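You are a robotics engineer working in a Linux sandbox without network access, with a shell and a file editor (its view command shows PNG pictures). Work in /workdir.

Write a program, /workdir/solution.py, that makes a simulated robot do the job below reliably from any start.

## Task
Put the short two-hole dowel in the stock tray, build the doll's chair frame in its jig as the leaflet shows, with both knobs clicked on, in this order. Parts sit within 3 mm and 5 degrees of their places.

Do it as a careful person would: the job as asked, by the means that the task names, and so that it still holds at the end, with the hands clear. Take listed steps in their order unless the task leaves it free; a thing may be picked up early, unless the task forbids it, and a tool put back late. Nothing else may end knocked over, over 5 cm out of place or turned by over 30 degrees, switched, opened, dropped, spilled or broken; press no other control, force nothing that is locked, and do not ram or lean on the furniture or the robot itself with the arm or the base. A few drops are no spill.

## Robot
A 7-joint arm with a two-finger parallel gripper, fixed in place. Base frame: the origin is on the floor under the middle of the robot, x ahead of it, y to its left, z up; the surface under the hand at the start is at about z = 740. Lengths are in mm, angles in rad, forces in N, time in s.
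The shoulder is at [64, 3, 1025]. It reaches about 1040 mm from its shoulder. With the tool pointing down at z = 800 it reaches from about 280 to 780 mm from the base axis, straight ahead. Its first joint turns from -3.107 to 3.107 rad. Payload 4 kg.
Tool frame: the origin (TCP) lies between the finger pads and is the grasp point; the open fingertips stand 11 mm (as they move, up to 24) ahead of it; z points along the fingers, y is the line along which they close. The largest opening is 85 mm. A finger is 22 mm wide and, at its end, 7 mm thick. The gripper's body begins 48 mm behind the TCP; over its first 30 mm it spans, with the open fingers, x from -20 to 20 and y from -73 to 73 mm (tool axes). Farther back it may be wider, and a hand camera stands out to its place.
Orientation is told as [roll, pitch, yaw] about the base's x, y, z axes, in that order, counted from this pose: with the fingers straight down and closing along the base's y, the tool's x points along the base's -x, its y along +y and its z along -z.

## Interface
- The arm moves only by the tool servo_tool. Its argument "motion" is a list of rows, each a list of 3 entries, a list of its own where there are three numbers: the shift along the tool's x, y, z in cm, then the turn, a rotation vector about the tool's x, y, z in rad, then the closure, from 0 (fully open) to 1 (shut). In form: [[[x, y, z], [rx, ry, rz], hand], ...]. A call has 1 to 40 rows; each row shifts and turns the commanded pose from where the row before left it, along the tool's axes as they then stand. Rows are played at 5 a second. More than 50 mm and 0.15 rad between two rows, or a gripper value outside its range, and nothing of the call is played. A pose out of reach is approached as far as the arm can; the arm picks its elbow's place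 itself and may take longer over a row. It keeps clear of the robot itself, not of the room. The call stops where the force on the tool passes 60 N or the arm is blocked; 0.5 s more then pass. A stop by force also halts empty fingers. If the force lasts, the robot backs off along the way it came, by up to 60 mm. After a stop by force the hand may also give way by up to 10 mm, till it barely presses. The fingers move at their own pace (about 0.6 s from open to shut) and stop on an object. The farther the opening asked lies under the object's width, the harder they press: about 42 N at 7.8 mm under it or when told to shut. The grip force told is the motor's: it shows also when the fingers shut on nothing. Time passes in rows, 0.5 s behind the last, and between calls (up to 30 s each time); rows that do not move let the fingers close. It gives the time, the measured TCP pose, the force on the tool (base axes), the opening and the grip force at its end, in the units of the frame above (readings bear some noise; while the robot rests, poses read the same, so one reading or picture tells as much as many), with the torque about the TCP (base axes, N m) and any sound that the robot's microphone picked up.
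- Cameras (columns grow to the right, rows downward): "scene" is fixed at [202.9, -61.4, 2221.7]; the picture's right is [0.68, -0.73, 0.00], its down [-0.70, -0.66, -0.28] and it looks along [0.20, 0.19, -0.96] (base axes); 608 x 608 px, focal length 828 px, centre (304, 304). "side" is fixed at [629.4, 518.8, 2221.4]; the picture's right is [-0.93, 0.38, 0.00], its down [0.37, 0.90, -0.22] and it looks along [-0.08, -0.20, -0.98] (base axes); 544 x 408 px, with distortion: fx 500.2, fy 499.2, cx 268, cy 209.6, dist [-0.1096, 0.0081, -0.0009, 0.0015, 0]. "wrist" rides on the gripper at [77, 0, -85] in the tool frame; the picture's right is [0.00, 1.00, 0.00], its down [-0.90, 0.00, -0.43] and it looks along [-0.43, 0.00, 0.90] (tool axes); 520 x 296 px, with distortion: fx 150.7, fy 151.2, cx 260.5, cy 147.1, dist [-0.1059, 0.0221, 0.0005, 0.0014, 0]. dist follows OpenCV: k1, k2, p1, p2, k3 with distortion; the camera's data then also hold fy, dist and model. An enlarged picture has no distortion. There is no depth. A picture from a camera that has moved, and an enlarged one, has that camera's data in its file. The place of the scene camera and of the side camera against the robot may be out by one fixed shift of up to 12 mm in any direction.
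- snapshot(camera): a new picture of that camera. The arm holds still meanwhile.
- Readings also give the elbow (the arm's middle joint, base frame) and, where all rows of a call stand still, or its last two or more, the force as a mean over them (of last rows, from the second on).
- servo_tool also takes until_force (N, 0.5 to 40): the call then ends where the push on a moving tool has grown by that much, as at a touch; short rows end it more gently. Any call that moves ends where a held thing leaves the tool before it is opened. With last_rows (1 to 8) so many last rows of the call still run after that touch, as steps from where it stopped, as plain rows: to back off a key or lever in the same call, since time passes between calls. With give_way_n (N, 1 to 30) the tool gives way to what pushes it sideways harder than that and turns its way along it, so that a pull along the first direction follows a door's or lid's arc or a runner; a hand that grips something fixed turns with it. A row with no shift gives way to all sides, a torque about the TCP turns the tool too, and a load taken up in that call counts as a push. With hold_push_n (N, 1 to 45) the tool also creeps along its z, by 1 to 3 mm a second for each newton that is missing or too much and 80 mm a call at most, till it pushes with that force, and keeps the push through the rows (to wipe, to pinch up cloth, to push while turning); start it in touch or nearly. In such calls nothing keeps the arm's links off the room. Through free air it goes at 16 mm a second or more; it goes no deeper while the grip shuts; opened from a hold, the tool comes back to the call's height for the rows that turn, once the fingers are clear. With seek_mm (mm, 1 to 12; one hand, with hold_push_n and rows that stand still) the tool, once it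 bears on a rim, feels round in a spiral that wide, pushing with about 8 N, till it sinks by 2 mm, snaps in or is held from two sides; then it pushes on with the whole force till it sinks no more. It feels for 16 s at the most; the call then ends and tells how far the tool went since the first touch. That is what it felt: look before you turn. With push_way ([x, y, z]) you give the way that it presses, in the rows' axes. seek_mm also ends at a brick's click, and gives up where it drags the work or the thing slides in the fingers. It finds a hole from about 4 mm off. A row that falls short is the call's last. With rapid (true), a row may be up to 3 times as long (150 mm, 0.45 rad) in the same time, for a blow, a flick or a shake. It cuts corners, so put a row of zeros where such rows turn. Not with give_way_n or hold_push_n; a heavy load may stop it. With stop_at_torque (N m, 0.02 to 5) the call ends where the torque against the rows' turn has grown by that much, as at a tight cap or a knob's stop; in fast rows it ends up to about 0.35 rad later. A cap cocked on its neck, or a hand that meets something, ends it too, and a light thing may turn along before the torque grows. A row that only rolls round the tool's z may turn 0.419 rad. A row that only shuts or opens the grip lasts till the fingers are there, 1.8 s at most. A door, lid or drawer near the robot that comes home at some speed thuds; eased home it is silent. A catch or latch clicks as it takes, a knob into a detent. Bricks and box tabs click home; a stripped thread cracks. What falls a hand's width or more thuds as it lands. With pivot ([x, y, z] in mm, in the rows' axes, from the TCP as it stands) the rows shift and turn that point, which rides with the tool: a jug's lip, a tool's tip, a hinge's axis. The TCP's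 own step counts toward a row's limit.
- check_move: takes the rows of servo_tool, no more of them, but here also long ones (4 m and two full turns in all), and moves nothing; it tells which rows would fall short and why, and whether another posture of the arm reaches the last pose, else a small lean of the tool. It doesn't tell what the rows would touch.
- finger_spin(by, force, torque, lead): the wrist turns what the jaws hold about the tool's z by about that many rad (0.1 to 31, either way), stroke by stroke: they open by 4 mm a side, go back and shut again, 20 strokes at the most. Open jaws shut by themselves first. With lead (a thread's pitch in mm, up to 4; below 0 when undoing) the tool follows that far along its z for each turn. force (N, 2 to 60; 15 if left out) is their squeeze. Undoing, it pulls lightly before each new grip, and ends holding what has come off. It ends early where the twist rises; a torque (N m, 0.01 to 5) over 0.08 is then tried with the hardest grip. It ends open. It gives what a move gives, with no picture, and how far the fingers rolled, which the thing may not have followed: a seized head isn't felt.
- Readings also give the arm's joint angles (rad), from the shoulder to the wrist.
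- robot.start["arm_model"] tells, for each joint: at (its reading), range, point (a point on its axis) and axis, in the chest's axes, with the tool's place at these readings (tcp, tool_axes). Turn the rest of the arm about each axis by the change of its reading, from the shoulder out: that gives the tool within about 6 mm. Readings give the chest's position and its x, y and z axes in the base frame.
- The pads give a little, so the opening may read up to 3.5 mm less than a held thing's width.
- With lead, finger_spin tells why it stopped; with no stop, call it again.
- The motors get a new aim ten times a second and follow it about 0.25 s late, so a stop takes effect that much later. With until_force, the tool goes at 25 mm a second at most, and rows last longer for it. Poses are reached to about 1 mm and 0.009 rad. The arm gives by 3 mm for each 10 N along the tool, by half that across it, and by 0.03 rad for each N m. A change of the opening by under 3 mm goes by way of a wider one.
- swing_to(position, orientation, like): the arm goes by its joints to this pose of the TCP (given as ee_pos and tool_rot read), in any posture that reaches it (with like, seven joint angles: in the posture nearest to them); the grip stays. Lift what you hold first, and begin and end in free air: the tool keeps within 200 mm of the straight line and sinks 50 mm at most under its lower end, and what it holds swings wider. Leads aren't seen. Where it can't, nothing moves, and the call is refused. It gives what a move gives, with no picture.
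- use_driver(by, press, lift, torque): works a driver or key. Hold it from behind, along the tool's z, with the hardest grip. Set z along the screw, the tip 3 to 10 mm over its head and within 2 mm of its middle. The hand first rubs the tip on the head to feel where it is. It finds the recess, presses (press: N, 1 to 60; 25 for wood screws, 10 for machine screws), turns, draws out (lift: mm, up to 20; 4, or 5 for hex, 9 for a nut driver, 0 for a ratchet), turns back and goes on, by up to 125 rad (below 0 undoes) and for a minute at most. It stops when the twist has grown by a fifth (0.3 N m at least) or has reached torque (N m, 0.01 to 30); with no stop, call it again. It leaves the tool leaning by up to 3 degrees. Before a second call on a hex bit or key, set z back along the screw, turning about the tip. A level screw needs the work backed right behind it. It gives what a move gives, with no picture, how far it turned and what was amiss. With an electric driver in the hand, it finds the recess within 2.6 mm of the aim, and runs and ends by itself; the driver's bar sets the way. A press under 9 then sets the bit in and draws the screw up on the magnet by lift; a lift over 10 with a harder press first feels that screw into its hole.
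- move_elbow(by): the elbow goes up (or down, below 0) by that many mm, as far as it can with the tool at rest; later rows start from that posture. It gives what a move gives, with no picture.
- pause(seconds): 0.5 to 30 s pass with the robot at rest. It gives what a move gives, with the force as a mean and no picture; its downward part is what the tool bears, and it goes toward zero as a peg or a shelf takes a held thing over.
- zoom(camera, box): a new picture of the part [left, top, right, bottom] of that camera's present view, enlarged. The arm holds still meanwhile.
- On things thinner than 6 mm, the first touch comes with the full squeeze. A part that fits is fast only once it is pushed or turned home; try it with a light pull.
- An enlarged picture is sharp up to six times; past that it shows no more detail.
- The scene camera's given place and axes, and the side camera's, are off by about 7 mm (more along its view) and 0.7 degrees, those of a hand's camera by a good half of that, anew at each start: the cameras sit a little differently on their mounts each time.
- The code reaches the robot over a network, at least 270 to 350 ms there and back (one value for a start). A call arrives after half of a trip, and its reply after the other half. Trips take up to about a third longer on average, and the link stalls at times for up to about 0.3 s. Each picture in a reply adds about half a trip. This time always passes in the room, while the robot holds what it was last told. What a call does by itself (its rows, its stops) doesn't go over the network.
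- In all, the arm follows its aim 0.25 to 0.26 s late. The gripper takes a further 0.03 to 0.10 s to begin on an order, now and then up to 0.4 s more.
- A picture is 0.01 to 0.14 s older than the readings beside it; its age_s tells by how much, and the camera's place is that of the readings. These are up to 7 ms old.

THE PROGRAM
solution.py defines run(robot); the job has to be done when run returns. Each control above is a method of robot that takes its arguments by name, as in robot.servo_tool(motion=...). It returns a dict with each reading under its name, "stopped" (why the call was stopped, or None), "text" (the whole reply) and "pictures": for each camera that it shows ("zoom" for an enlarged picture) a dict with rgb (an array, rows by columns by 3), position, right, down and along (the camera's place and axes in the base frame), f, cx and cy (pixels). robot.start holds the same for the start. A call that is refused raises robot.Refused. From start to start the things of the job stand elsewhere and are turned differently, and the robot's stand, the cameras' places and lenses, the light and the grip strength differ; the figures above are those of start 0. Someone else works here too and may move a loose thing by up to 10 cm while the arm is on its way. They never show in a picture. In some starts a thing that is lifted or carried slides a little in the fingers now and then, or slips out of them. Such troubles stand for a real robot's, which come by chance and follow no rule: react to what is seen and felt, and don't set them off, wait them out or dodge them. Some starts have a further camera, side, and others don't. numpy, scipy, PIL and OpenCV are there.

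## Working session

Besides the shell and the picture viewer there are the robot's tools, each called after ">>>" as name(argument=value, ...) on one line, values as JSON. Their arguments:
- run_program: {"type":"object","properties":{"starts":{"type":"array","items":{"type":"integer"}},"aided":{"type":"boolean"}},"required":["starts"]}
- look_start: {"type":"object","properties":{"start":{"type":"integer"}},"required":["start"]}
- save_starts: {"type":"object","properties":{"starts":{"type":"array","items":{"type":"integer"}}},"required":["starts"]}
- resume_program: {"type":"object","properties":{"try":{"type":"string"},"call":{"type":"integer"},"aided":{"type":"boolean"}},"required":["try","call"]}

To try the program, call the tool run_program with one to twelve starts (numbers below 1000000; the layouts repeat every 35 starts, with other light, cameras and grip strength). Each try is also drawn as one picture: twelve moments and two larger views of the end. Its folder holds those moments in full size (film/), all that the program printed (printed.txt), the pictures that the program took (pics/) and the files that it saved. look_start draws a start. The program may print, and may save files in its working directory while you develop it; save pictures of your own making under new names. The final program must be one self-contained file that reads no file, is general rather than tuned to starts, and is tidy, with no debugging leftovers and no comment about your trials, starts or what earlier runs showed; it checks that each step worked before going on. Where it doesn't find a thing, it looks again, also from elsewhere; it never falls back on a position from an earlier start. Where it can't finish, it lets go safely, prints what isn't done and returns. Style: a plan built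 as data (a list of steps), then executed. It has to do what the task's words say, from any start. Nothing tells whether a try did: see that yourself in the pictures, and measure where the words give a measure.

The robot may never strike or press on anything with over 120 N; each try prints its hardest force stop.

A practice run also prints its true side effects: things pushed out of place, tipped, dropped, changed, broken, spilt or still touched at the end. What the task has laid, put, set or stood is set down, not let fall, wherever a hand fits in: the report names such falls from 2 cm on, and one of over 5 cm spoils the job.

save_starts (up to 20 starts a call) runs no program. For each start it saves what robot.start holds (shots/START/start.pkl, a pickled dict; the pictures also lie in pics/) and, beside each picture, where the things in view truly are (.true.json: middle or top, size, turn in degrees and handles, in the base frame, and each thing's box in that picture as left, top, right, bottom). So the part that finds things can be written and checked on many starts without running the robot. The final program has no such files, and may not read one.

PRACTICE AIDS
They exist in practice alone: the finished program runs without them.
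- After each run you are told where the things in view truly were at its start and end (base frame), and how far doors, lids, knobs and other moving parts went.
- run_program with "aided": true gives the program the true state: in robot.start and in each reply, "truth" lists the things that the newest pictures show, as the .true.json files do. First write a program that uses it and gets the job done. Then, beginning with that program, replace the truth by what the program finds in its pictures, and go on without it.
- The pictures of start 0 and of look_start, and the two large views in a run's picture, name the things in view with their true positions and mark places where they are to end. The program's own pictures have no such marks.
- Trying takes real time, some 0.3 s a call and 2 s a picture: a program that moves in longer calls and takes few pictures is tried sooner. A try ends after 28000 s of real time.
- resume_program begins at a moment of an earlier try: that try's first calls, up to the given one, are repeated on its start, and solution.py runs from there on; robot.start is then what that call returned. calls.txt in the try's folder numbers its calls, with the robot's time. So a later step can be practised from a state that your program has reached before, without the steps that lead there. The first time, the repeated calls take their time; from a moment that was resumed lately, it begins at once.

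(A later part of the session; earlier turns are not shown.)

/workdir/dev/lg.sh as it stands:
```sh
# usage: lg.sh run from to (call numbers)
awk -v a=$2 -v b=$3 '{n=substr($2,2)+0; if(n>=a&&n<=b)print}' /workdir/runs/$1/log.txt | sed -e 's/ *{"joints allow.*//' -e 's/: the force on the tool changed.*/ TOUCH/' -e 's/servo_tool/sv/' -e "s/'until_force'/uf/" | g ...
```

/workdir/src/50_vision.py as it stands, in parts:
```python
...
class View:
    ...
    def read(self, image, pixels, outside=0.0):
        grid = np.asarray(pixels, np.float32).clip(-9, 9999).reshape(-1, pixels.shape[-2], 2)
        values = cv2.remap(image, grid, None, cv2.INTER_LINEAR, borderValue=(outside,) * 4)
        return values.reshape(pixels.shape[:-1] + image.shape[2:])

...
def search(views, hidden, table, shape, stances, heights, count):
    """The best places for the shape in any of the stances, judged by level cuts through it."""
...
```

View /workdir/runs/015_start3/film.png

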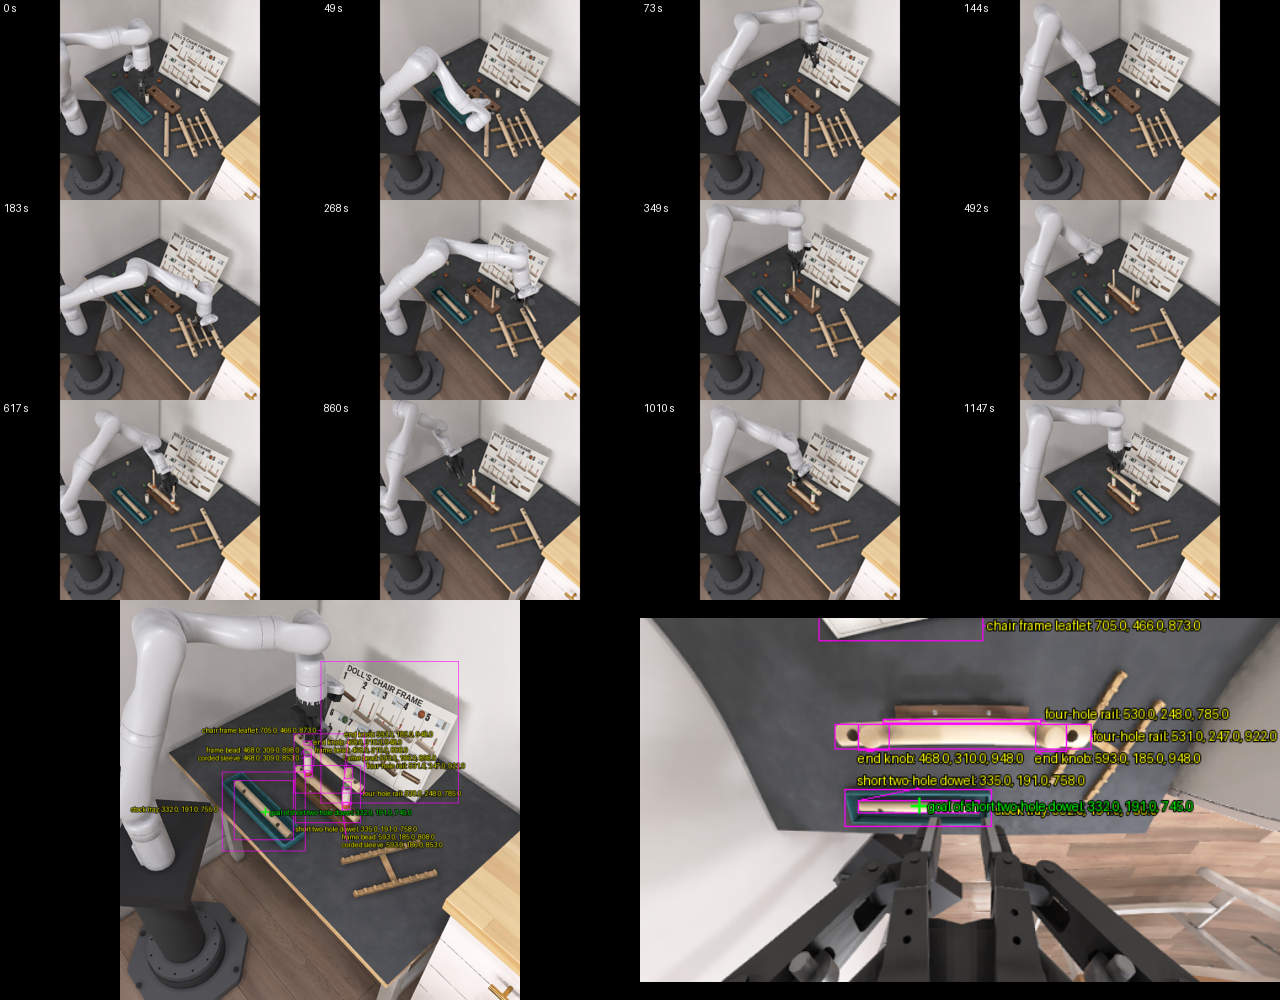

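```bash
cd /workdir; cp -r src /workdir/dev/src_015; grep -n '!' runs/015_start*/log.txt | cut -c1-200; grep -h 'tip ' runs/015_start1/log.txt | cut -c1-150
```

```text
runs/015_start3/log.txt:682: 804.5 #307        ! travel a swing was stopped: the held thing left the tool; the commanded pose is now the measured one
runs/015_start3/log.txt:683: 804.5 #307      ! carry_to a swing was stopped: the held thing left the tool; the commanded pose is now the measured one
runs/015_start3/log.txt:684: 804.5 #307    ! fit_in a swing was stopped: the held thing left the tool; the commanded pose is now the measured one
runs/015_start3/log.txt:745: 873.8 #335      ! pick_up a move was stopped: stopped in row 9: the held thing left the tool; the commanded pose is now the measured one
runs/015_start3/log.txt:746: 873.8 #335    ! fetch a move was stopped: stopped in row 9: the held thing left the tool; the commanded pose is now the measured one
runs/015_start5/log.txt:164: 219.8 #72         ! travel a swing was refused: it found no way there; nothing moved
runs/015_start5/log.txt:165: 219.8 #72       ! carry_to a swing was refused: it found no way there; nothing moved
runs/015_start5/log.txt:166: 219.8 #72     ! fit_in a swing was refused: it found no way there; nothing moved
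runs/015_start5/log.txt:315: 382.6 #138      ! pick_up the hand met something on its way to the rail
runs/015_start5/log.txt:316: 382.6 #138    ! fetch the hand met something on its way to the rail
runs/015_start5/log.txt:502: 568.4 #220            ! travel a swing was refused: it found no way there; nothing moved
runs/015_start5/log.txt:503: 568.4 #220          ! search_for a swing was refused: it found no way there; nothing moved
runs/015_start5/log.txt:504: 568.4 #220        ! find_again a swing was refused: it found no way there; nothing moved
runs/015_start5/log.txt:505: 568.4 #220      ! set_aside a swing was refused: it found no way there; nothing moved
runs/015_start5/log.txt:506: 568.4 #220    ! fetch a swing was refused: it found no way there; nothing moved
runs/015_start6/log.txt:500: 613.6 #223        ! travel a swing was stopped: the held thing left the tool; the commanded pose is now the measured one
runs/015_start6/log.txt:501: 613.6 #223      ! carry_to a swing was stopped: the held thing left the tool; the commanded pose is now the measured one
runs/015_start6/log.txt:502: 613.6 #223    ! fit_in a swing was stopped: the held thing left the tool; the commanded pose is now the measured one
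 234.4 #91       tip -1 0.8021978021978022 91 [-0.3  0.2  0. ]
 305.1 #121      tip 1 0.8 90 [ 0.  -0.3  0. ]
 305.1 #122      tip -1 0.8021978021978022 91 [-0.5 -0.2  0. ]
 401.6 #151      tip 1 0.7333333333333333 90 [-0.   0.7  0. ]
 401.6 #152      tip -1 0.7222222222222222 90 [-0.3  1.4  0. ]
 467.4 #179      tip 1 0.7333333333333333 90 [0.3 0.4 0. ]
 467.4 #180      tip -1 0.7222222222222222 90 [-0.2  0.9  0. ]
 531.5 #206      tip 1 0.7362637362637363 91 [0.1 0.3 0. ]
 531.5 #207      tip -1 0.7252747252747253 91 [-0.4  0.8  0. ]
 615.3 #233      tip 1 0.7362637362637363 91 [0.3 0.3 0. ]
 615.3 #234      tip -1 0.7 90 [-0.4  0.7  0. ]
 692.8 #260      tip 1 0.7252747252747253 91 [0.1 0.4 0. ]
 692.8 #261      tip -1 0.7111111111111111 90 [-0.7  1.   0. ]
 746.5 #287      tip 1 0.7362637362637363 91 [0.2 0.5 0. ]
 746.5 #288      tip -1 0.8222222222222222 90 [-0.5  1.1  0. ]
 800.7 #313      tip 1 0.8021978021978022 91 [0.4 0.4 0. ]
 800.7 #314      tip -1 0.8222222222222222 90 [-0.3  1.2  0. ]
 865.5 #342      tip 1 0.5571428571428572 70 [0.1 0.6 0. ]
 865.5 #343      tip -1 0.44285714285714284 70 [-0.6  1.8 -0. ]
```

```bash
cd /workdir && sh dev/lg.sh 015_start3 296 360 170
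```

```text
 777.5 #296 . sv 2 [ 490.5 207.9 1047.8] F [0.1 0. 0.2] w 33.1 0.1 
 777.5 #296 > travel [79]
 786.1 #297 . swing_to 0 [407. 399.4 972.2] F [-0.4 -0.1 0.7] w 33.1 0.1 
 787.8 #298 . swing_to 0 [395. 372.9 848.1] F [-0.3 0.4 -1. ] w 33.1 0.0 
 787.8 #298 < travel Hold(lean 30 roll 0 p[-4.5 0. 17.5] tilt 30 yroll -0 cost 3.0 q[ 1.1 0.8 0. 1.6 0.6 1.1 -2.2]) 
 789.3 #299 . sv 3 [394.9 373.3 848.9] F [ 0.3 -0.5 0.1] w 33.1 0.0 
 789.3 #299 > confirm <green bead [399. 370. 751.1]>
 789.3 #299 > gone_from_view 
 789.3 #300 . zoom rec 68
 789.3 #300 < gone_from_view [] 
 789.3 #300 > measure <green bead [399. 370. 751.1]>
 789.3 #301 . zoom rec 69
 789.3 #301 < measure Fit([399.1 370.2 751.2] ax[ 0. -0. 100.] sup 1.00 n199) 
 792.1 #302 . sv 4 [396.5 374.5 814. ] F [ 0.2 0.3 -0.4] w 33.1 0.2 
 795.0 #303 . sv 10 {uf: 5} [393.9 373.1 774.4] F [-0.5 0.5 -0.2] w 33.1 0.1 
 797.0 #304 . sv 5 {uf: 5} [394.2 372. 768.2] F [-0.7 -0.1 0.1] w 33.1 0.1 
 799.0 #305 . sv 2 [394.2 372.2 768.5] F [ 0.2 -0.1 0.1] w 25.6 37.9 
 801.6 #306 . sv 9 [394.7 372.8 849.4] F [-0.1 -0.1 -0.2] w 25.6 38.5 
 801.6 #306 > fit_in thread the second green bead on
 801.6 #306 > carry_to [72] 89.0
 801.6 #306 > travel [53]
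 804.5 #307 . swing_to 0 [ 457.7 307. 1120.4] F [0.5 0.6 0.5] w 17.1 0.1 the held thing left the tool; the commanded pose is now the measured one {'heard': 'thud'}
 804.5 #307 ! travel a swing was stopped: the held thing left the tool; the commanded pose is now the measured one
 804.5 #307 ! carry_to a swing was stopped: the held thing left the tool; the commanded pose is now the measured one
 804.5 #307 ! fit_in a swing was stopped: the held thing left the tool; the commanded pose is now the measured one
 804.5 #307 > recover thread the second green bead on
 804.5 #307 > let_go 30
 806.0 #308 . sv 2 [ 457.5 307.2 1120.6] F [-0. 0.1 0.1] w 33.3 0.0 
 807.6 #309 . sv 4 [ 456.4 307.5 1150.5] F [-0.1 -0.1 -0.1] w 33.3 0.0 
 807.6 #309 < recover True 
 807.6 #309 > inspect thread the second green bead on
 807.6 #309 > travel [18]
 814.8 #310 . swing_to 0 [ 491.4 207.6 1048.6] F [ 0.1 -0.3 -0.8] w 33.3 0.1 
 816.3 #311 . sv 3 [ 491.2 207.9 1048.4] F [-0.1 0.1 -0. ] w 33.3 0.1 
 816.3 #311 > measure <green bead [467.8 309.9 898.1]> 4
 816.3 #312 . zoom rec 70
 816.3 #312 < measure Fit([471.6 309.4 898.1] ax[ 0. 0. 100.] sup 0.43 n76) 
 816.3 #312 > travel [8]
 822.0 #313 . swing_to 0 [494. 147.2 996.7] F [ 0.1 -0.1 1. ] w 33.3 0.0 
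 823.5 #314 . sv 3 [494. 147.3 996.7] F [-0.1 -0.2 0.1] w 33.3 0.0 
 823.5 #314 > measure <green bead [467.8 309.9 898.1]> 4
 823.5 #315 . zoom rec 71
 823.5 #315 < measure Fit([467.8 308.1 898.1] ax[ -0. 0. 100.] sup 0.20 n64) 
 823.5 #315 > find_again [<green bead [467.8 309.9 898.1]>]
 823.5 #315 > search_for [green bead] [467.8 309.9 898.1]
 823.5 #315 > travel [284]
 829.1 #316 . swing_to 0 [ 446.6 272.9 1138.8] F [ 0.1 -0.2 0. ] w 33.3 0.0 
 830.5 #317 . sv 3 [ 446.9 272.8 1138.3] F [ 0. 0.3 -0.1] w 33.3 0.0 
 830.5 #318 . zoom rec 72
 830.5 #318 > travel [284]
 836.6 #319 . swing_to 0 [ 508.9 158.1 1085.1] F [ 0.5 0.6 -0.1] w 33.3 0.1 
 838.1 #320 . sv 3 [ 508.9 158.3 1085.2] F [ 0.2 -0.1 -0.1] w 33.3 0.1 
 838.1 #321 . zoom rec 73
 838.1 #321 > travel [284]
 845.5 #322 . swing_to 0 [ 414.3 269. 1046.7] F [-0.5 0.7 -0.2] w 33.3 0.1 
 851.9 #323 . swing_to 0 [ 332. 388.4 1084.6] F [0.4 0.2 0. ] w 33.3 0.0 
 853.3 #324 . sv 3 [ 332.1 388.3 1084.7] F [-0.1 -0.5 0.2] w 33.3 0.1 
 853.3 #325 . zoom rec 74
 853.3 #325 > take_stock [, , ] 
 853.3 #325 > fetch thread the second green bead on
 853.3 #325 > picks <green bead [375.2 371.4 751.1]> [72] 89.0 True
 853.3 #325 < picks [91] 
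 853.3 #325 > pick_up [91]
 857.6 #326 . sv 2 [ 332.1 388.3 1084.7] F [-0.2 0. 0.1] w 33.3 0.1 
 857.6 #326 > travel [91]
 860.2 #327 . swing_to 0 [371.4 374.6 848.3] F [-0.8 -0.2 0.1] w 33.3 0.1 
 860.2 #327 < travel Hold(lean 30 roll 0 p[-4.5 0. 17.5] tilt 30 yroll -0 cost 2.9 q[ 1.2 0.7 0. 1.6 0.6 1.1 -2.2]) 
 861.7 #328 . sv 3 [371.4 374.8 848.8] F [-0.1 -0.2 -0.2] w 33.3 0.0 
 861.7 #328 > confirm <green bead [375.2 371.4 751.1]>
 861.7 #328 > gone_from_view 
 861.7 #329 . zoom rec 75
 861.7 #329 < gone_from_view [] 
 861.7 #329 > measure <green bead [375.2 371.4 751.1]>
 861.7 #330 . zoom rec 76
 861.7 #330 < measure Fit([374.8 371.7 751.2] ax[ 0. -0. 100.] sup 1.00 n197) 
 864.6 #331 . sv 4 [372.4 373.7 814.4] F [ 0. 0.4 -0.2] w 33.3 0.1 
 867.4 #332 . sv 10 {uf: 5} [370.9 374.8 774.3] F [ 0.6 0.9 -0.3] w 33.3 0.0 
 869.1 #333 . sv 4 {uf: 5} [371. 375. 768.5] F [ 0.3 0.3 -0.3] w 33.3 0.0 
 871.1 #334 . sv 2 [371. 375.1 768.5] F [0.2 0.2 0.1] w 25.5 38.0 
 873.8 #335 . sv 9 [372.6 373.8 848.5] F [-0.1 0.1 0.2] w 16.6 0.0 stopped in row 9: the held thing left the tool; the commanded pose is now the measured one {'stopped in
 873.8 #335 ! pick_up a move was stopped: stopped in row 9: the held thing left the tool; the commanded pose is now the measured one
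 873.8 #335 ! fetch a move was stopped: stopped in row 9: the held thing left the tool; the commanded pose is now the measured one
 873.8 #335 > recover thread the second green bead on
 873.8 #335 > let_go 30
 875.3 #336 . sv 2 [372.6 373.8 848.5] F [-0. 0.2 0.1] w 32.8 0.0 
 877.0 #337 . sv 4 [371.5 373.8 879.1] F [ 0.2 -0.1 0.6] w 32.8 0.1 
 877.0 #337 > find_again [<green bead [376.5 370.6 831.2]>]
 877.0 #337 > search_for [green bead] [376.5 370.6 831.2]
 877.0 #337 > travel [395]
 882.5 #338 . swing_to 0 [ 335.4 359.2 1071.4] F [ 0.3 0.1 -0.1] w 32.8 0.1 
 884.0 #339 . sv 3 [ 335.5 359.2 1071.4] F [-0.1 -0.1 -0.1] w 32.8 0.1 
 884.0 #340 . zoom rec 77
 884.0 #340 > travel [395]
 893.5 #341 . swing_to 0 [ 455.2 234.4 1018. ] F [ 0.6 -0.1 0.4] w 32.8 0.0 
 895.0 #342 . sv 3 [ 455.4 234.9 1018. ] F [-0.1 0. 0.1] w 32.8 0.0 
 895.0 #343 . zoom rec 78
 895.0 #343 > travel [395]
 902.4 #344 . swing_to 0 [314.4 291.1 982.1] F [ 1.1 -0.1 -0.8] w 32.8 0.2 
 909.0 #345 . swing_to 0 [ 219.7 370.6 1018.2] F [-0.4 0.8 -0.4] w 32.8 0.1 
 910.4 #346 . sv 3 [ 219.8 370.4 1018.1] F [-0.1 -0.1 -0. ] w 32.8 0.1 
 910.4 #347 . zoom rec 79
 910.4 #347 > take_stock [, , ] 
 910.4 #347 < recover False 
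 910.4 #347 > fetch thread the second green bead on
 910.4 #347 > picks <green bead [307.3 431.3 751.1]> [72] 89.0 True
 910.4 #347 < picks [122] 
 910.4 #347 > pick_up [122]
 914.0 #348 . sv 2 [ 219.7 370.5 1018.1] F [-0.2 -0.2 -0.1] w 32.8 0.2 
 914.0 #348 > travel [122]
 916.2 #349 . swing_to 0 [302.5 431.1 848.5] F [-0.4 0.8 0.4] w 32.8 0.1 
 916.2 #349 < travel Hold(lean 30 roll 0 p[-4.5 0. 17.5] tilt 30 yroll -0 cost 2.9 q[ 1.4 0.6 0. 1.9 0.8 0.7 -2. ]) 
 917.7 #350 . sv 3 [302.4 431.1 848.9] F [ 0. -0.2 -0.2] w 32.8 0.0 
 917.7 #350 > confirm <green bead [307.3 431.3 751.1]>
 917.7 #350 > gone_from_view 
 917.7 #351 . zoom rec 80
 917.7 #351 < gone_from_view [] 
 917.7 #351 > measure <green bead [307.3 431.3 751.1]>
 917.7 #352 . zoom rec 81
 917.7 #352 < measure Fit([306.7 431.3 751.2] ax[ 0. -0. 100.] sup 1.00 n198) 
 920.6 #353 . sv 4 [301.7 431.8 813.5] F [ 0.2 -0. 0.2] w 32.8 0.0 
 923.4 #354 . sv 10 {uf: 5} [302.5 430.7 775.5] F [ 0.1 -0.4 0.3] w 32.8 0.0 
 925.1 #355 . sv 4 {uf: 5} [302.7 431.4 768.5] F [-0.5 0.5 0.3] w 32.8 0.0 
 927.1 #356 . sv 2 [302.6 431.2 768.3] F [-0.1 0.1 0.2] w 25.7 37.8 
 929.8 #357 . sv 9 [302.9 432. 849.2] F [ 0.2 -0. -0.1] w 25.7 37.6 
 929.8 #357 > fit_in thread the second green bead on
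 929.8 #357 > carry_to [72] 89.0
 929.8 #357 > travel [53]
 932.4 #358 . swing_to 0 [ 463.4 309.9 1062.7] F [0.5 0.4 0.8] w 25.7 38.4 
 933.8 #359 . swing_to 0 [ 463.9 310.9 1004. ] F [-0.5 -0.3 0.4] w 25.7 37.2 
 933.8 #359 < travel Hold(lean 30 roll -0 p[-5. 0. 16.9] tilt 30 yroll 0 cost 1.1 q[ 1. 0.4 0. 1.6 0.6 1. -1.6]) 
 935.3 #360 . sv 3 [ 463.8 311. 1004.5] F [0. 0. 0.] w 25.7 36.9 
 935.3 #360 < carry_to Pose([467.8 309.9 898.1] ax[ -0. -0. 100.]) 
 935.3 #360 > enter thread the second green bead on [0, 0]
```

```bash
cd /workdir && sh dev/lg.sh 015_start6 214 250 170; cat runs/015_start6/texts.txt | grep -i 'left the' | cut -c1-900
```

```text
 596.9 #214 . swing_to 0 [218.9 590.6 868.5] F [-1.2 0.7 0.4] w 30.8 0.0 
 596.9 #214 < travel Hold(lean 42 roll 0 p[-5.4 0. 14.9] tilt 42 yroll 0 cost 1.7 q[ 1.6 0.8 0. 1.6 1. 0.9 -2. ]) 
 598.4 #215 . sv 3 [219.7 590.6 868.4] F [-0.1 -0.1 -0.1] w 30.8 0.1 
 598.4 #215 > confirm <sleeve [225.2 592.4 773.8]>
 598.4 #215 > gone_from_view 
 598.4 #216 . zoom rec 52
 598.4 #216 < gone_from_view [] 
 598.4 #216 > measure <sleeve [225.2 592.4 773.8]>
 598.4 #217 . zoom rec 53
 598.4 #217 < measure Fit([225.5 592. 773.7] ax[ -0. -0. 100.] sup 1.00 n223) 
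 601.4 #218 . sv 4 [219.2 590.6 832.6] F [ 0. 0.4 -0.4] w 30.8 0.0 
 604.3 #219 . sv 10 {uf: 5} [219.7 588.2 793.4] F [-0.3 -0.3 -0.5] w 30.8 0.0 
 606.0 #220 . sv 4 {uf: 5} [219.8 589.3 788.2] F [ 0. -0.3 0.1] w 30.8 0.1 
 607.6 #221 . sv 2 [220. 589.2 788.1] F [-0.3 -0.1 -0.1] w 24.0 28.8 
 610.5 #222 . sv 10 [219.4 590.2 868.4] F [-0.3 0. -0.1] w 24.0 28.8 
 610.5 #222 < fetch cpu 20
 610.5 #222 > fit_in thread the first sleeve on
 610.5 #222 > carry_to [72] 157.0
 610.5 #222 > travel [42]
 613.6 #223 . swing_to 0 [ 496.8 348.9 1132.2] F [ 2. -3.8 3.1] w 14.7 0.0 the held thing left the tool; the commanded pose is now the measured one {'heard': 'thud'}
 613.6 #223 ! travel a swing was stopped: the held thing left the tool; the commanded pose is now the measured one
 613.6 #223 ! carry_to a swing was stopped: the held thing left the tool; the commanded pose is now the measured one
 613.6 #223 ! fit_in a swing was stopped: the held thing left the tool; the commanded pose is now the measured one
 613.6 #223 > recover thread the first sleeve on
 613.6 #223 > let_go 30
 615.1 #224 . sv 2 [ 495.1 353.3 1130.1] F [-0. 0.1 0.1] w 30.8 0.0 
 616.9 #225 . sv 4 [ 494.8 353.3 1159.8] F [-0.1 0.1 0.2] w 30.8 0.1 
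 616.9 #225 > find_again [<sleeve [ 504.1 349.1 1118.3]>]
 616.9 #225 > search_for [sleeve] [ 504.1 349.1 1118.3]
 616.9 #225 > travel [82]
 622.5 #226 . swing_to 0 [ 368. 272.1 1308.5] F [ 0. -0.4 -0.7] w 30.8 0.0 
 624.0 #227 . sv 3 [ 367.9 272.2 1308.4] F [-0.1 0.2 0.1] w 30.8 0.0 
 624.0 #228 . zoom rec 54
 624.0 #228 > travel [82]
 627.5 #229 . swing_to 0 [ 392.6 239.7 1308.8] F [0.5 0.6 0.3] w 30.8 0.2 
 629.0 #230 . sv 3 [ 392.5 240. 1308.7] F [0. 0. 0.] w 30.8 0.0 
 629.0 #231 . zoom rec 55
 629.0 #231 > travel [82]
 632.4 #232 . swing_to 0 [ 367.8 272.4 1308.6] F [ 0.1 -0.7 -0.6] w 30.8 0.0 
 634.0 #233 . sv 3 [ 367.8 272.2 1308.7] F [0.1 0.2 0.2] w 30.8 0.0 
 634.0 #234 . zoom rec 56
 634.0 #234 > take_stock [, , ] 
 634.0 #234 < recover False 
 634.0 #234 > fetch thread the first sleeve on
 634.0 #234 > picks <sleeve [487.6 292. 773.8]> [72] 157.0 True
 634.0 #234 < picks [562] cpu 10
 634.0 #234 > picks <sleeve [330.7 554.3 773.8]> [72] 157.0 True
 634.0 #234 < picks [1081] cpu 14
 634.0 #234 > pick_up [1643]
 661.1 #235 . sv 2 [ 367.8 272.2 1308.7] F [-0. -0. 0.1] w 30.8 0.0 
 661.1 #235 > travel [1643]
 667.4 #236 . swing_to 0 [325.1 556.7 868.6] F [ 0.1 -0.2 0.3] w 30.8 0.0 
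 667.4 #236 < travel Hold(lean 42 roll 0 p[-5.4 0. 14.9] tilt 42 yroll -0 cost 2.0 q[ 1.5 1. 0. 1.1 0.7 1.3 -2.1]) 
 668.9 #237 . sv 3 [325.1 556.7 868.6] F [ 0.2 0.2 -0.1] w 30.8 0.1 
 668.9 #237 > confirm <sleeve [330.7 554.3 773.8]>
 668.9 #237 > gone_from_view 
 668.9 #238 . zoom rec 57
 668.9 #238 < gone_from_view [] 
 668.9 #238 > measure <sleeve [330.7 554.3 773.8]>
 668.9 #239 . zoom rec 58
 668.9 #239 < measure Fit([330.7 553.7 773.6] ax[ -0. -0. 100.] sup 1.00 n222) 
 671.7 #240 . sv 4 [326.8 555.2 834. ] F [-0.1 0.2 -0.2] w 30.8 0.0 
 674.6 #241 . sv 10 {uf: 5} [324.2 555.9 794. ] F [-0.4 -0.1 0.4] w 30.8 0.1 
 676.4 #242 . sv 4 {uf: 5} [324.2 555.3 787.4] F [ 0.7 -0.3 0. ] w 30.8 0.0 
 677.9 #243 . sv 2 [324.2 555.4 787.3] F [-0.2 0.1 0.2] w 24.1 28.9 
 680.8 #244 . sv 10 [323.4 554.9 868. ] F [ 0.1 -0.1 -0. ] w 24.1 28.6 
 680.8 #244 < fetch cpu 24
 680.8 #244 > fit_in thread the first sleeve on
 680.8 #244 > carry_to [72] 157.0
 680.8 #244 > travel [42]
 682.9 #245 . swing_to 0 [ 325.3 575.6 1016.3] F [-0.9 -0.5 -0.3] w 24.1 29.2 
 685.2 #246 . swing_to 0 [ 517. 330.1 1023.2] F [-0.5 -0.3 -1.1] w 24.1 29.0 
 685.2 #246 < travel Hold(lean 42 roll -20 p[-4.2 0. 14.6] tilt 42 yroll -0 cost 0.8 q[ 1. 0.7 0. 1.3 0.7 1.4 -1.9]) 
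 686.8 #247 . sv 3 [ 516.7 330.6 1023.4] F [-0.1 0.1 -0.2] w 24.1 28.8 
 686.8 #247 < carry_to Pose([521.8 326.5 852.8] ax[ 0. 0. 100.]) 
 686.8 #247 > enter thread the first sleeve on [0, 0]
 688.6 #248 . sv 5 [ 496.7 309.3 1015.6] F [-0.2 -0.2 -0.1] w 24.1 29.5 
 688.6 #248 > measure_load 
 688.6 #249 . zoom rec 59
 688.6 #249 > fit_held [] sleeve Pose([ 501.9 305.1 1001.9] ax[ -0.6 -0.7 100. ])
 688.6 #249 < fit_held Fit([ 501.7 304.7 1001.4] ax[ -1.2 -0.5 100. ] sup 0.99 n180) 
 691.1 #250 . sv 5 [ 516.2 330.6 1003.3] F [-0.1 -0. -0.6] w 24.1 28.9 
stopped: the held thing left the tool; the commanded pose is now the measured one
```

```bash
cd /workdir && sh dev/lg.sh 015_start5 69 76 170; echo ...; sh dev/lg.sh 015_start5 124 175 170 | grep -v 'gone_from\|> travel\|zoom'; echo ...; sh dev/lg.sh 015_start5 198 232 170 | grep -v 'gone_from\|> travel\|zoom'
```

```text
 208.4 #69 . sv 2 [631.5 217.4 771.3] F [ 0. -0.2 -0. ] w 12.1 19.5 
 211.2 #70 . sv 10 [633. 217.2 851.9] F [-0.2 0.2 -0.1] w 12.1 19.0 
 211.2 #70 < fetch cpu 16
 211.2 #70 > fit_in stand the first rod in the jig
 211.2 #70 > carry_to [36] 146.0
 211.2 #70 > travel [30]
 214.6 #71 . swing_to 0 [ 624.2 215.5 1226.5] F [-0.6 0.2 0.6] w 12.1 19.4 
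 219.8 #72 . swing_to 0 [ 792. 95.4 1381.9] F [1.2 0.3 0.3] w 12.1 19.5 
 219.8 #72 REFUSED swing_to it found no way there; nothing moved
 219.8 #72 ! travel a swing was refused: it found no way there; nothing moved
 219.8 #72 ! carry_to a swing was refused: it found no way there; nothing moved
 219.8 #72 ! fit_in a swing was refused: it found no way there; nothing moved
 219.8 #72 > recover stand the first rod in the jig
 219.8 #72 < recover False 
 219.8 #72 > fit_in stand the first rod in the jig
 219.8 #72 > carry_to [36] 146.0
 219.8 #72 > travel [30]
 225.9 #73 . swing_to 0 [521.4 313.7 987.2] F [-0.2 0.6 0.4] w 12.1 19.2 
 225.9 #73 < travel Hold(lean 75 roll 1 p[ 9.3 0. 10.8] tilt 75 yroll -0 cost 0.2 q[ 0. 0.8 0. 1.8 1.7 -1.3 -0.6]) 
 227.3 #74 . sv 3 [521.4 313.9 987.4] F [ 0.1 -0.3 -0.4] w 12.1 18.9 
 227.3 #74 < carry_to Pose([521.7 326.6 847.5] ax[ 0. -0. 100.]) 
 227.3 #74 > enter stand the first rod in the jig [0, 0]
 229.6 #75 . sv 7 [521.1 312.6 880.4] F [ 0.2 -0.1 -0.5] w 12.1 19.3 
 229.6 #75 > measure_load 
 229.6 #76 . zoom rec 19
...
 342.4 #124 . sv 3 [488.1 27.6 851.5] F [ 0.3 -0.1 -0.1] w 32.4 0.0 
 342.4 #124 > confirm <rail [489.2 19.4 753. ]>
 342.4 #125 > measure <rail [489.2 19.4 753. ]>
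 342.4 #126 < measure Fit([489.5 20.3 753. ] ax[-76.2 64.7 -0. ] sup 0.98 n252) 
 345.3 #127 . sv 4 [488. 27.4 817.3] F [ 0.1 -0.4 -0.6] w 32.4 0.0 
 347.8 #128 . sv 10 {uf: 5} [489.7 29.3 791.7] F [-0.5 -1.2 0.3] w 32.4 0.0 stopped in row 9 TOUCH
 349.7 #129 . sv 5 [486.6 28.9 852.7] F [-0.3 -0.2 0.5] w 32.4 0.1 
 349.7 #129 > find_again [<rail [489.5 20.3 753. ]>]
 349.7 #129 > search_for [rail or dowel] [489.5 20.3 753. ]
 351.8 #130 . swing_to 0 [ 470.1 61.1 1000.3] F [-0.9 -0.1 0. ] w 32.4 0.0 
 353.3 #131 . sv 3 [ 470.1 61.1 1000.3] F [-0.1 -0.1 -0.1] w 32.4 0.1 
 364.8 #133 . swing_to 0 [ 444.2 -136.4 945. ] F [0.5 0.5 0.1] w 32.4 0.0 
 366.2 #134 . sv 3 [ 444.3 -136.3 945. ] F [-0. 0.1 0.1] w 32.4 0.0 
 381.2 #136 . swing_to 0 [493.1 182.7 944.1] F [-0.8 0.4 0. ] w 32.4 0.1 
 382.6 #137 . sv 3 [493.1 182.7 944.2] F [ 0.1 -0.2 -0. ] w 32.4 0.0 
 382.6 #138 > take_stock [, , ] 
 382.6 #138 ! pick_up the hand met something on its way to the rail
 382.6 #138 ! fetch the hand met something on its way to the rail
 382.6 #138 > recover thread the lower rail on by its inner holes
 382.6 #138 < recover False 
 382.6 #138 > fetch thread the lower rail on by its inner holes
 382.6 #138 > search_for [rail or dowel]
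 382.6 #138 > picks <rail [763. 270.9 753. ]> [4] 204.0 True
 382.6 #138 < picks [4] cpu 3
 382.6 #138 > picks <rail [433.7 84.2 753. ]> [4] 204.0 True
 382.6 #138 < picks [92] cpu 4
 382.6 #138 > pick_up [96]
 393.1 #139 . sv 2 [493.1 182.7 944.1] F [-0.2 -0. -0.1] w 32.4 0.1 
 398.0 #140 . swing_to 0 [754.7 270.8 850.9] F [-0.7 0.6 0.1] w 32.4 0.1 
 398.0 #140 < travel Hold(lean 90 roll -16 p[ 6. 0. 19.5] tilt 17 yroll -17 cost 5.0 q[ 0.3 1. 0. 0.8 -0.2 1. -1. ]) 
 399.4 #141 . sv 3 [754.9 270.8 852. ] F [-0.2 -0. -0.1] w 32.4 0.0 
 399.4 #141 > confirm <rail [763. 270.9 753. ]>
 399.4 #142 > measure <rail [763. 270.9 753. ]>
 399.4 #143 < measure Fit([762.8 271. 753.1] ax[-72.7 68.7 -0. ] sup 1.00 n235) 
 402.2 #144 . sv 4 [754.6 270.3 817.3] F [ 0.4 -0.3 -0.3] w 32.4 0.1 
 405.0 #145 . sv 10 {uf: 5} [755.2 271.2 777.1] F [ 1. 0.1 -0.3] w 32.4 0.0 
 406.6 #146 . sv 4 {uf: 5} [755. 270.9 771.1] F [ 0.7 -0.9 0.7] w 32.4 0.1 
 408.0 #147 . sv 2 [755. 271. 771.1] F [ 0. 0. -0.1] w 25.2 18.6 
 410.6 #148 . sv 9 [755.8 271.1 851.5] F [-0.3 0.1 -0.4] w 25.2 19.0 
 410.6 #148 < fetch cpu 7
 410.6 #148 > fit_in thread the lower rail on by its inner holes
 410.6 #148 > carry_to [4] 204.0
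 414.6 #149 . swing_to 0 [ 450.6 388.6 1060.6] F [ 0.2 -0.6 -0.3] w 25.2 19.1 
 415.9 #150 . swing_to 0 [ 451.1 389.1 1007. ] F [ 0.4 -0.6 -1. ] w 25.2 18.4 
 415.9 #150 < travel Hold(lean -90 roll 17 p[ 5.7 0. 18.8] tilt 17 yroll -17 cost 2.1 q[ 1.4 0.5 1. 1.6 -0.6 1. -1.1]) 
 417.3 #151 . sv 3 [ 451.4 389. 1007.1] F [ 0.5 -0. -1. ] w 25.2 18.7 
 417.3 #151 < carry_to Pose([459.5 388.9 785. ] ax[-70.7 70.7 -0. ]) 
 417.3 #151 > enter thread the lower rail on by its inner holes [0, 0]
 419.1 #152 . sv 5 [429.4 367. 997.9] F [-0.2 -0.1 -0.2] w 25.2 18.3 
 419.1 #152 > measure_load 
 419.1 #155 > fit_held [, , ] rail Pose([437.4 366.9 980. ] ax[-71. 70.5 -0. ])
 419.1 #155 < fit_held Fit([437. 367.6 980.3] ax[-70.8 70.6 -0.1] sup 0.97 n300) 
 422.5 #156 . sv 5 [453.8 389.1 983.4] F [ 0.2 0. -0.9] w 25.2 19.0 
 425.0 #157 . sv 8 {uf: 7} [452. 388.4 972. ] F [ 0.5 0.4 -0.4] w 25.2 18.8 
 426.8 #158 . sv 5 [452.2 388.5 972. ] F [-0.2 0. -0.3] w 25.2 18.5 
 426.8 #158 < enter True 
 426.8 #158 > sink thread the lower rail on by its inner holes
 435.6 #159 . sv 40 {uf: 5} [452.4 389.3 810.7] F [-0.9 -1.1 -0.5] w 25.2 18.5 
 436.6 #160 . sv 1 {uf: 5} [452.3 389.9 806.5] F [-0.8 -1.6 -0.4] w 25.2 19.2 
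 439.1 #161 . sv 14 {uf: 5} [452.6 388.8 803. ] F [-0.3 -0.4 -0.6] w 25.2 18.6 stopped in row 8 TOUCH
 439.1 #161 > let_go 204.0
 440.5 #162 . sv 2 [452.6 388.8 803. ] F [ 0.1 -0.2 0.1] w 31.4 0.1 
 443.9 #163 . sv 13 [ 452.9 386.9 1004.4] F [ 0.1 -0. 0.5] w 31.4 0.0 
 443.9 #163 > inspect thread the lower rail on by its inner holes
 448.1 #164 . swing_to 0 [ 415.9 349.5 1056. ] F [ 0.4 -0.2 0.4] w 31.4 0.0 
 449.7 #165 . sv 3 [ 415.8 349.6 1055.7] F [ 0. 0.1 -0.2] w 31.4 0.1 
 449.7 #165 > measure <rail [459.5 388.9 785. ]> 4
 449.7 #166 < measure Fit([460.7 389.2 785.1] ax[-70.7 70.8 -0. ] sup 1.00 n214) 
 449.7 #166 < inspect Pose([460.7 389.2 785.1] ax[-70.7 70.8 -0. ]) 
 449.7 #166 > see_tips thread the lower rail on by its inner holes Pose([460.7 389.2 785.1] ax[-70.7 70.8 -0. ])
 449.7 #167 tip 1 0.7888888888888889 90 [ 0.9 -0.1 0. ]
 449.7 #168 tip -1 0.7252747252747253 91 [0.4 0.3 0. ]
 449.7 #168 < carry_out cpu 18
 449.7 #168 > carry_out thread the first orange bead on
 449.7 #168 > fetch thread the first orange bead on
 449.7 #168 > picks <orange bead [452.6 486.3 751.5]> [72] 179.0 True
 449.7 #168 < picks [] 
 449.7 #168 > picks <orange bead [314.2 510.6 751.5]> [72] 179.0 True
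 449.7 #168 < picks [29] 
 449.7 #168 > pick_up [29]
 455.5 #169 . sv 2 [ 415.8 349.6 1055.8] F [0.1 0.2 0. ] w 33.5 0.1 
 460.4 #170 . swing_to 0 [ 346.5 767.2 1042.5] F [0.5 0.2 0. ] w 33.5 0.1 
 465.3 #171 . swing_to 0 [302.3 512.7 845.8] F [ 0.7 -0.9 -0.8] w 33.5 0.1 
 465.3 #171 < travel Hold(lean 53 roll 0 p[-4.5 0. 17.5] tilt 53 yroll -0 cost 2.5 q[ 1.6 1. 0. 1.4 -2.1 -1.2 0.8]) 
 466.7 #172 . sv 3 [303.1 512.4 845.9] F [-0.1 0.1 0.1] w 33.5 0.0 
 466.7 #172 > confirm <orange bead [314.2 510.6 751.5]>
 466.7 #173 > measure <orange bead [314.2 510.6 751.5]>
 466.7 #174 < measure Fit([313.6 511.4 751.6] ax[ -0. 0. 100.] sup 1.00 n207) 
 469.3 #175 . sv 4 [303.7 512.4 812. ] F [ 0.2 0.2 -0.2] w 33.5 0.1 
...
 525.2 #198 . swing_to 0 [463.1 499.7 921.1] F [ 0.4 -0.5 -0.5] w 33.2 0.0 
 526.6 #199 . swing_to 0 [452.7 486.2 845.2] F [-0.5 0.4 -0.4] w 33.2 0.0 
 526.6 #199 < travel Hold(lean 0 roll 0 p[ 0. 0. 14.] tilt 0 yroll -0 cost 3.9 q[ 0.9 0.9 0. 1. -0. 1.2 0.3]) 
 528.0 #200 . sv 3 [452.7 486.2 845.3] F [-0.1 -0. -0.1] w 33.2 0.1 
 528.0 #200 > confirm <orange bead [452.6 486.3 751.5]>
 528.0 #201 > measure <orange bead [452.6 486.3 751.5]>
 528.0 #202 < measure Fit([452.5 486.3 751.5] ax[ 0. 0. 100.] sup 1.00 n200) 
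 530.6 #203 . sv 4 [451.8 485.7 810.5] F [ 0. 0.2 -0.6] w 33.2 0.0 
 533.4 #204 . sv 10 {uf: 5} [452.1 487.4 771.8] F [-0.6 0.4 -0.7] w 33.2 0.0 
 535.0 #205 . sv 4 {uf: 5} [453. 487. 765.9] F [-0.1 -0.1 0.3] w 33.2 0.1 
 536.9 #206 . sv 2 [452.8 486.8 765.6] F [ 0.1 -0. 0. ] w 25.7 22.5 
 539.5 #207 . sv 9 [453.9 485.7 845.9] F [-0.2 0.2 -0.1] w 25.7 22.3 
 539.5 #207 > set_aside 
 539.5 #207 > carry_to [432] 80.0 [432]
 541.6 #208 . swing_to 0 [465.2 498.8 921.8] F [-0.2 -0.4 -0.4] w 25.7 22.3 
 544.3 #209 . swing_to 0 [ 73. 530.1 845.2] F [-0.5 0.2 -0.4] w 25.7 22.0 
 544.3 #209 < travel Hold(lean -0 roll 70 p[-0.5 0. 14.1] tilt 0 yroll 0 cost 2.5 q[1.5 0.7 0. 1.5 0. 0.9 0.2]) 
 545.7 #210 . sv 3 [ 72.9 530.6 845.5] F [ 0.2 -0.1 -0.3] w 25.7 22.5 
 545.7 #210 < carry_to Pose([ 72.8 529.7 751.5] ax[ -0. -0. 100.]) 
 550.3 #211 . sv 19 {uf: 4} [ 72.6 529.8 771.6] F [-0.4 -0.1 -0.6] w 25.7 22.1 
 552.9 #212 . sv 22 {uf: 3} [ 72.4 529.8 765.3] F [-0.2 -0.3 -0.5] w 25.7 22.4 stopped in row 9 TOUCH
 552.9 #212 > let_go 80.0
 554.3 #213 . sv 2 [ 72.4 529.8 765.2] F [ 0.1 -0.1 0. ] w 33.7 0.1 
 556.5 #214 . sv 7 [ 72.2 531.2 841.9] F [-0.2 0.1 0.4] w 33.7 0.0 
 556.5 #214 > find_again [<orange bead [ 72.5 529.3 751.2]>]
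 556.5 #214 > search_for [orange bead] [ 72.5 529.3 751.2]
 558.8 #215 . swing_to 0 [ 81.1 484.5 999.2] F [ 0.3 0.2 -0.1] w 33.7 0.2 
 560.2 #216 . sv 3 [ 81.4 484.5 998.4] F [-0.1 -0.1 0.1] w 33.7 0.1 
 566.9 #218 . swing_to 0 [228.8 484.3 942.7] F [-0.3 0.4 0. ] w 33.7 0.1 
 568.4 #219 . sv 3 [228.7 484.3 942.9] F [ 0.2 -0.4 0.2] w 33.7 0.1 
 568.4 #220 REFUSED swing_to it found no way there; nothing moved
 568.4 #220 ! travel a swing was refused: it found no way there; nothing moved
 568.4 #220 ! search_for a swing was refused: it found no way there; nothing moved
 568.4 #220 ! find_again a swing was refused: it found no way there; nothing moved
 568.4 #220 ! set_aside a swing was refused: it found no way there; nothing moved
 568.4 #220 ! fetch a swing was refused: it found no way there; nothing moved
 568.4 #220 > recover thread the second orange bead on
 568.4 #220 < recover False 
 568.4 #220 > fetch thread the second orange bead on
 568.4 #220 > search_for [orange bead]
 575.1 #221 . swing_to 0 [ 336.1 627.1 1017.2] F [ 0.4 -1. 0.4] w 33.7 0.1 
 576.5 #222 . sv 3 [ 336.2 626.9 1017.3] F [0.1 0.1 0.2] w 33.7 0.1 
 579.2 #224 . swing_to 0 [ 160.6 509. 1038.5] F [ 0.4 -0.7 -0.5] w 33.7 0.1 
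 580.6 #225 . sv 3 [ 160.2 509. 1037.6] F [ 0.2 -0.1 -0.1] w 33.7 0.1 
 583.9 #227 . swing_to 0 [ 354.9 278. 1037.9] F [-0.4 -0.2 0.4] w 33.7 0.0 
 585.4 #228 . sv 3 [ 354.9 278.5 1037.8] F [-0.2 0. 0. ] w 33.7 0.1 
 589.3 #230 . swing_to 0 [ 494.3 433.5 1036.9] F [ 0.6 0.1 -0.2] w 33.7 0.1 
 590.7 #231 . sv 3 [ 494.2 433.2 1037.4] F [0. 0.2 0.2] w 33.7 0.2 
```

```bash
cd /workdir && cat > dev/stats.py <<'EOF'
"""python dev/stats.py RUNPREFIX...: supports by context, probes, binds, troubles"""
import sys,re,glob,collections,numpy as np
runs=sorted(r for p in sys.argv[1:] for r in glob.glob('/workdir/runs/%s*'%p))
S=collections.defaultdict(list)
for run in runs:
    try: L=open(run+'/log.txt').read().split('\n')
    except: continue
    name=run.split('/')[-1]; stack=[]; ev=[]; shape=None; prior=None
    for l in L:
        m=re.match(r' *([\d.]+) #(\d+) *?( *)([<>!.]|REFUSED|tip) (\S+) ?(.*)',l)
        if not m: continue
        t,c,_,k,f,rest=m.groups()
        if k=='>':
            if f in('confirm','inspect','pick_up','fit_in'): ctx=f
            if f=='measure': shape=re.search(r'<(.*?) \[',rest)[1]; p0=np.array(re.search(r'\[(.*?)\]',rest)[1].split(),float)
            if f=='fit_held': shape=re.search(r'\] (.*?) Pose',rest)[1]; p0=np.array(re.search(r'Pose\(\[(.*?)\]',rest)[1].split(),float); a0=np.array(re.search(r'ax\[(.*?)\]',rest)[1].split(),float)
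            if f=='enter': n=rest.split('[')[-1]; probes=locals().get('probes',0)+1
            if f=='fit_in': probes=0
            if f in('sink','press_home') and probes>1: ev.append('#%s %s probes %d'%(c,shape,probes))
            if f=='set_aside': ev.append('#%s set_aside'%c)
            if f=='sink': ctx='sink'; touches=0
            if f=='let_go':
                if ctx=='sink' and touches!=1: ev.append('#%s %s sink touches %d'%(c,shape,touches))
                ctx=''
        if k=='.' and 'stopped in row' in rest and ctx=='sink': touches+=1
        if k=='.' and f=='servo_tool' and ctx=='confirm' : ctx='grip'
        if k=='<' and f in('measure','fit_held'):
            sup=float(re.search(r'sup ([\d.]+)',rest)[1]); p=np.array(re.search(r'Fit\(\[(.*?)\]',rest)[1].split(),float); a=np.array(re.search(r'ax\[(.*?)\]',rest)[1].split(),float)
            d=np.linalg.norm(p-p0); S[('held' if f=='fit_held' else ctx,shape)].append((sup,d,'%s#%s'%(name[-7:].lstrip('_start'),c)))
            if f=='fit_held' and (d>2.5 or np.linalg.norm(a-a0)>4): ev.append('#%s %s slid %s ang %.0f sup %.2f'%(c,shape,(p-p0).round(1),np.linalg.norm(a-a0)*.573,sup))
        if k=='tip': S[('tip','')].append((float(rest.split()[0]),np.linalg.norm(np.array(re.search(r'\[(.*?)\]',rest)[1].split(),float)),'#'+c))
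        if k=='!' and f in('fetch','fit_in','inspect','survey'): ev.append('#%s ! %s'%(c,rest[:60]))
        if k=='REFUSED': ev.append('#%s refused'%c)
    print(name,'; '.join(ev))
for k in sorted(S):
    v=sorted(S[k]); d=np.array([x[1] for x in v]); print('%-8s %-12s n%-3d med %.2f dmed %.1f dmax %.1f low'%(*k,len(v),v[len(v)//2][0],np.median(d),d.max()),' '.join('%.2f(%s)'%(x[0],x[2]) for x in v[:4]))
EOF
python dev/stats.py 015
```

```text
Traceback (most recent call last):
  File "/workdir/dev/stats.py", line 26, in <module>
    if k=='.' and f=='servo_tool' and ctx=='confirm' : ctx='grip'
                                      ^^^
NameError: name 'ctx' is not defined
```

```bash
cd /workdir && sed -i "s/stack=\[\]; ev=\[\]/ctx=''; ev=[]/" dev/stats.py && python dev/stats.py 015; python dev/recs.py 015_start1 78 79 80 81 82 83 && echo ok
```

```text
015_start1 #79 rod slid [-0.2 -0.1 -3.7] ang 1 sup 0.95; #359 knob slid [ 0.8 -0.2  0.8] ang 6 sup 1.00; #387 knob slid [-0.3 -2.2 -4.4] ang 1 sup 0.87
015_start3 #111 rod slid [-0.6  0.  -2.5] ang 1 sup 0.83; #171 orange bead slid [-0.9  2.1  2.1] ang 2 sup 1.00; #256 sleeve slid [ 0.1  0.5 -2.6] ang 2 sup 0.94; #307 ! a swing was stopped: the held thing left the tool; the comma; #335 ! a move was stopped: stopped in row 9: the held thing left th; #362 green bead slid [-1.   0.2  2.4] ang 3 sup 0.80
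015_start5 #72 refused; #72 ! a swing was refused: it found no way there; nothing moved; #138 ! the hand met something on its way to the rail; #207 set_aside; #220 refused; #220 ! a swing was refused: it found no way there; nothing moved; #441 knob slid [ 2.1 -0.2 -1.7] ang 2 sup 1.00
015_start6 #114 rod probes 2; #150 rail sink touches 2; #223 ! a swing was stopped: the held thing left the tool; the comma
confirm  dowel        n4   med 1.00 dmed 0.6 dmax 1.0 low 0.97(1#41) 1.00(3#42) 1.00(5#40) 1.00(6#40)
confirm  green bead   n10  med 1.00 dmed 0.4 dmax 0.7 low 1.00(3#301) 1.00(5#351) 1.00(3#274) 1.00(5#324)
confirm  knob         n8   med 1.00 dmed 0.4 dmax 0.9 low 0.99(5#431) 1.00(3#432) 1.00(5#407) 1.00(3#407)
confirm  orange bead  n9   med 1.00 dmed 0.5 dmax 1.0 low 0.99(6#191) 1.00(6#163) 1.00(5#202) 1.00(3#161)
confirm  rail         n9   med 1.00 dmed 0.7 dmax 1.4 low 0.98(5#126) 0.99(1#127) 0.99(1#319) 1.00(5#377)
confirm  rod          n8   med 1.00 dmed 1.3 dmax 1.5 low 0.99(5#65) 1.00(3#98) 1.00(3#68) 1.00(6#93)
confirm  sleeve       n9   med 1.00 dmed 0.5 dmax 0.6 low 1.00(3#218) 1.00(1#240) 1.00(1#213) 1.00(6#266)
confirm  tray         n4   med 0.99 dmed 0.8 dmax 1.6 low 0.87(5#49) 0.99(3#52) 0.99(1#50) 1.00(6#49)
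held     dowel        n4   med 1.00 dmed 0.4 dmax 0.6 low 1.00(1#52) 1.00(5#51) 1.00(3#54) 1.00(6#51)
held     green bead   n8   med 0.88 dmed 0.6 dmax 2.6 low 0.80(3#362) 0.84(1#303) 0.85(5#361) 0.87(6#303)
held     knob         n8   med 0.98 dmed 0.6 dmax 4.9 low 0.75(3#442) 0.87(1#387) 0.95(6#414) 0.97(6#387)
held     orange bead  n8   med 0.96 dmed 0.5 dmax 3.1 low 0.86(1#168) 0.87(1#196) 0.90(5#254) 0.95(3#200)
held     rail         n8   med 0.97 dmed 0.6 dmax 0.9 low 0.92(1#139) 0.94(3#142) 0.95(1#331) 0.97(3#390)
held     rod          n9   med 0.96 dmed 0.4 dmax 3.7 low 0.83(3#111) 0.92(5#108) 0.95(3#80) 0.95(1#79)
held     sleeve       n8   med 0.97 dmed 0.7 dmax 2.6 low 0.86(1#250) 0.91(1#223) 0.91(5#308) 0.94(3#256)
inspect  dowel        n4   med 1.00 dmed 1.2 dmax 2.7 low 0.87(3#63) 1.00(6#60) 1.00(5#60) 1.00(1#61)
inspect  green bead   n10  med 0.98 dmed 0.7 dmax 3.8 low 0.20(3#315) 0.43(3#312) 0.92(1#286) 0.95(5#370)
inspect  knob         n12  med 0.69 dmed 0.7 dmax 1.5 low 0.36(1#368) 0.47(1#395) 0.54(6#395) 0.56(3#424)
inspect  orange bead  n8   med 1.00 dmed 0.7 dmax 1.3 low 0.91(5#194) 0.95(1#205) 0.98(5#264) 1.00(6#183)
inspect  rail         n8   med 1.00 dmed 0.9 dmax 1.6 low 0.85(5#399) 0.96(3#400) 0.97(1#341) 0.98(6#369)
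inspect  rod          n8   med 0.85 dmed 0.5 dmax 0.8 low 0.77(3#91) 0.85(3#122) 0.85(1#90) 0.85(1#120)
inspect  sleeve       n8   med 1.00 dmed 0.7 dmax 1.0 low 0.92(1#259) 0.95(5#317) 0.99(1#232) 0.99(5#290)
tip                   n76  med 0.76 dmed 0.5 dmax 1.9 low 0.44(#343) 0.53(#402) 0.56(#342) 0.59(#371)
ok
```

```bash
cd /workdir && sh dev/lg.sh 015_start1 340 400 150 | grep 'zoom\|< measure\|tip \|fit_held' | head -40; S=1 python dev/recs.py 015_start1 80 81 85 86 89 90
```

```text
 865.5 #341 . zoom rec 79
 865.5 #341 < measure Fit([565.3 283.4 921.5] ax[-70.9 70.6 -0. ] sup 0.97 n277) 
 865.5 #342 . zoom rec 80
 865.5 #342 tip 1 0.5571428571428572 70 [0.1 0.6 0. ]
 865.5 #343 . zoom rec 81
 865.5 #343 tip -1 0.44285714285714284 70 [-0.6 1.8 -0. ]
 896.3 #348 . zoom rec 82
 896.3 #349 . zoom rec 83
 896.3 #349 < measure Fit([700.1 304.3 751.7] ax[ 0. -0. 100.] sup 1.00 n122) 
 915.6 #359 . zoom rec 84
 915.6 #359 > fit_held [] knob Pose([606.2 198.8 977.3] ax[ 0.1 0.2 100. ])
 915.6 #359 < fit_held Fit([607. 198.6 978.1] ax[10.1 -4. 99.4] sup 1.00 n92) 
 936.9 #368 . zoom rec 85
 936.9 #368 < measure Fit([627.5 221.6 947.7] ax[ 0. -0. 100.] sup 0.36 n138) 
 942.9 #371 . zoom rec 86
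 942.9 #371 < measure Fit([626.5 221.4 947.7] ax[ -0. -0. 100.] sup 0.69 n146) 
 961.4 #376 . zoom rec 87
 961.4 #377 . zoom rec 88
 961.4 #377 < measure Fit([294.5 507.4 751.7] ax[ -0. 0. 100.] sup 1.00 n122) 
 980.7 #387 . zoom rec 89
 980.7 #387 > fit_held [] knob Pose([482. 324.2 977.5] ax[ 0.4 0. 100. ])
 980.7 #387 < fit_held Fit([481.7 322. 973.1] ax[ 0.4 -1.7 100. ] sup 0.87 n93) 
 997.6 #395 . zoom rec 90
 997.6 #395 < measure Fit([503.4 345.6 947.7] ax[ 0. 0. 100.] sup 0.47 n137) 
1003.6 #398 . zoom rec 91
1003.6 #398 < measure Fit([503.2 344.4 947.7] ax[ -0. -0. 100.] sup 0.69 n146) 
```

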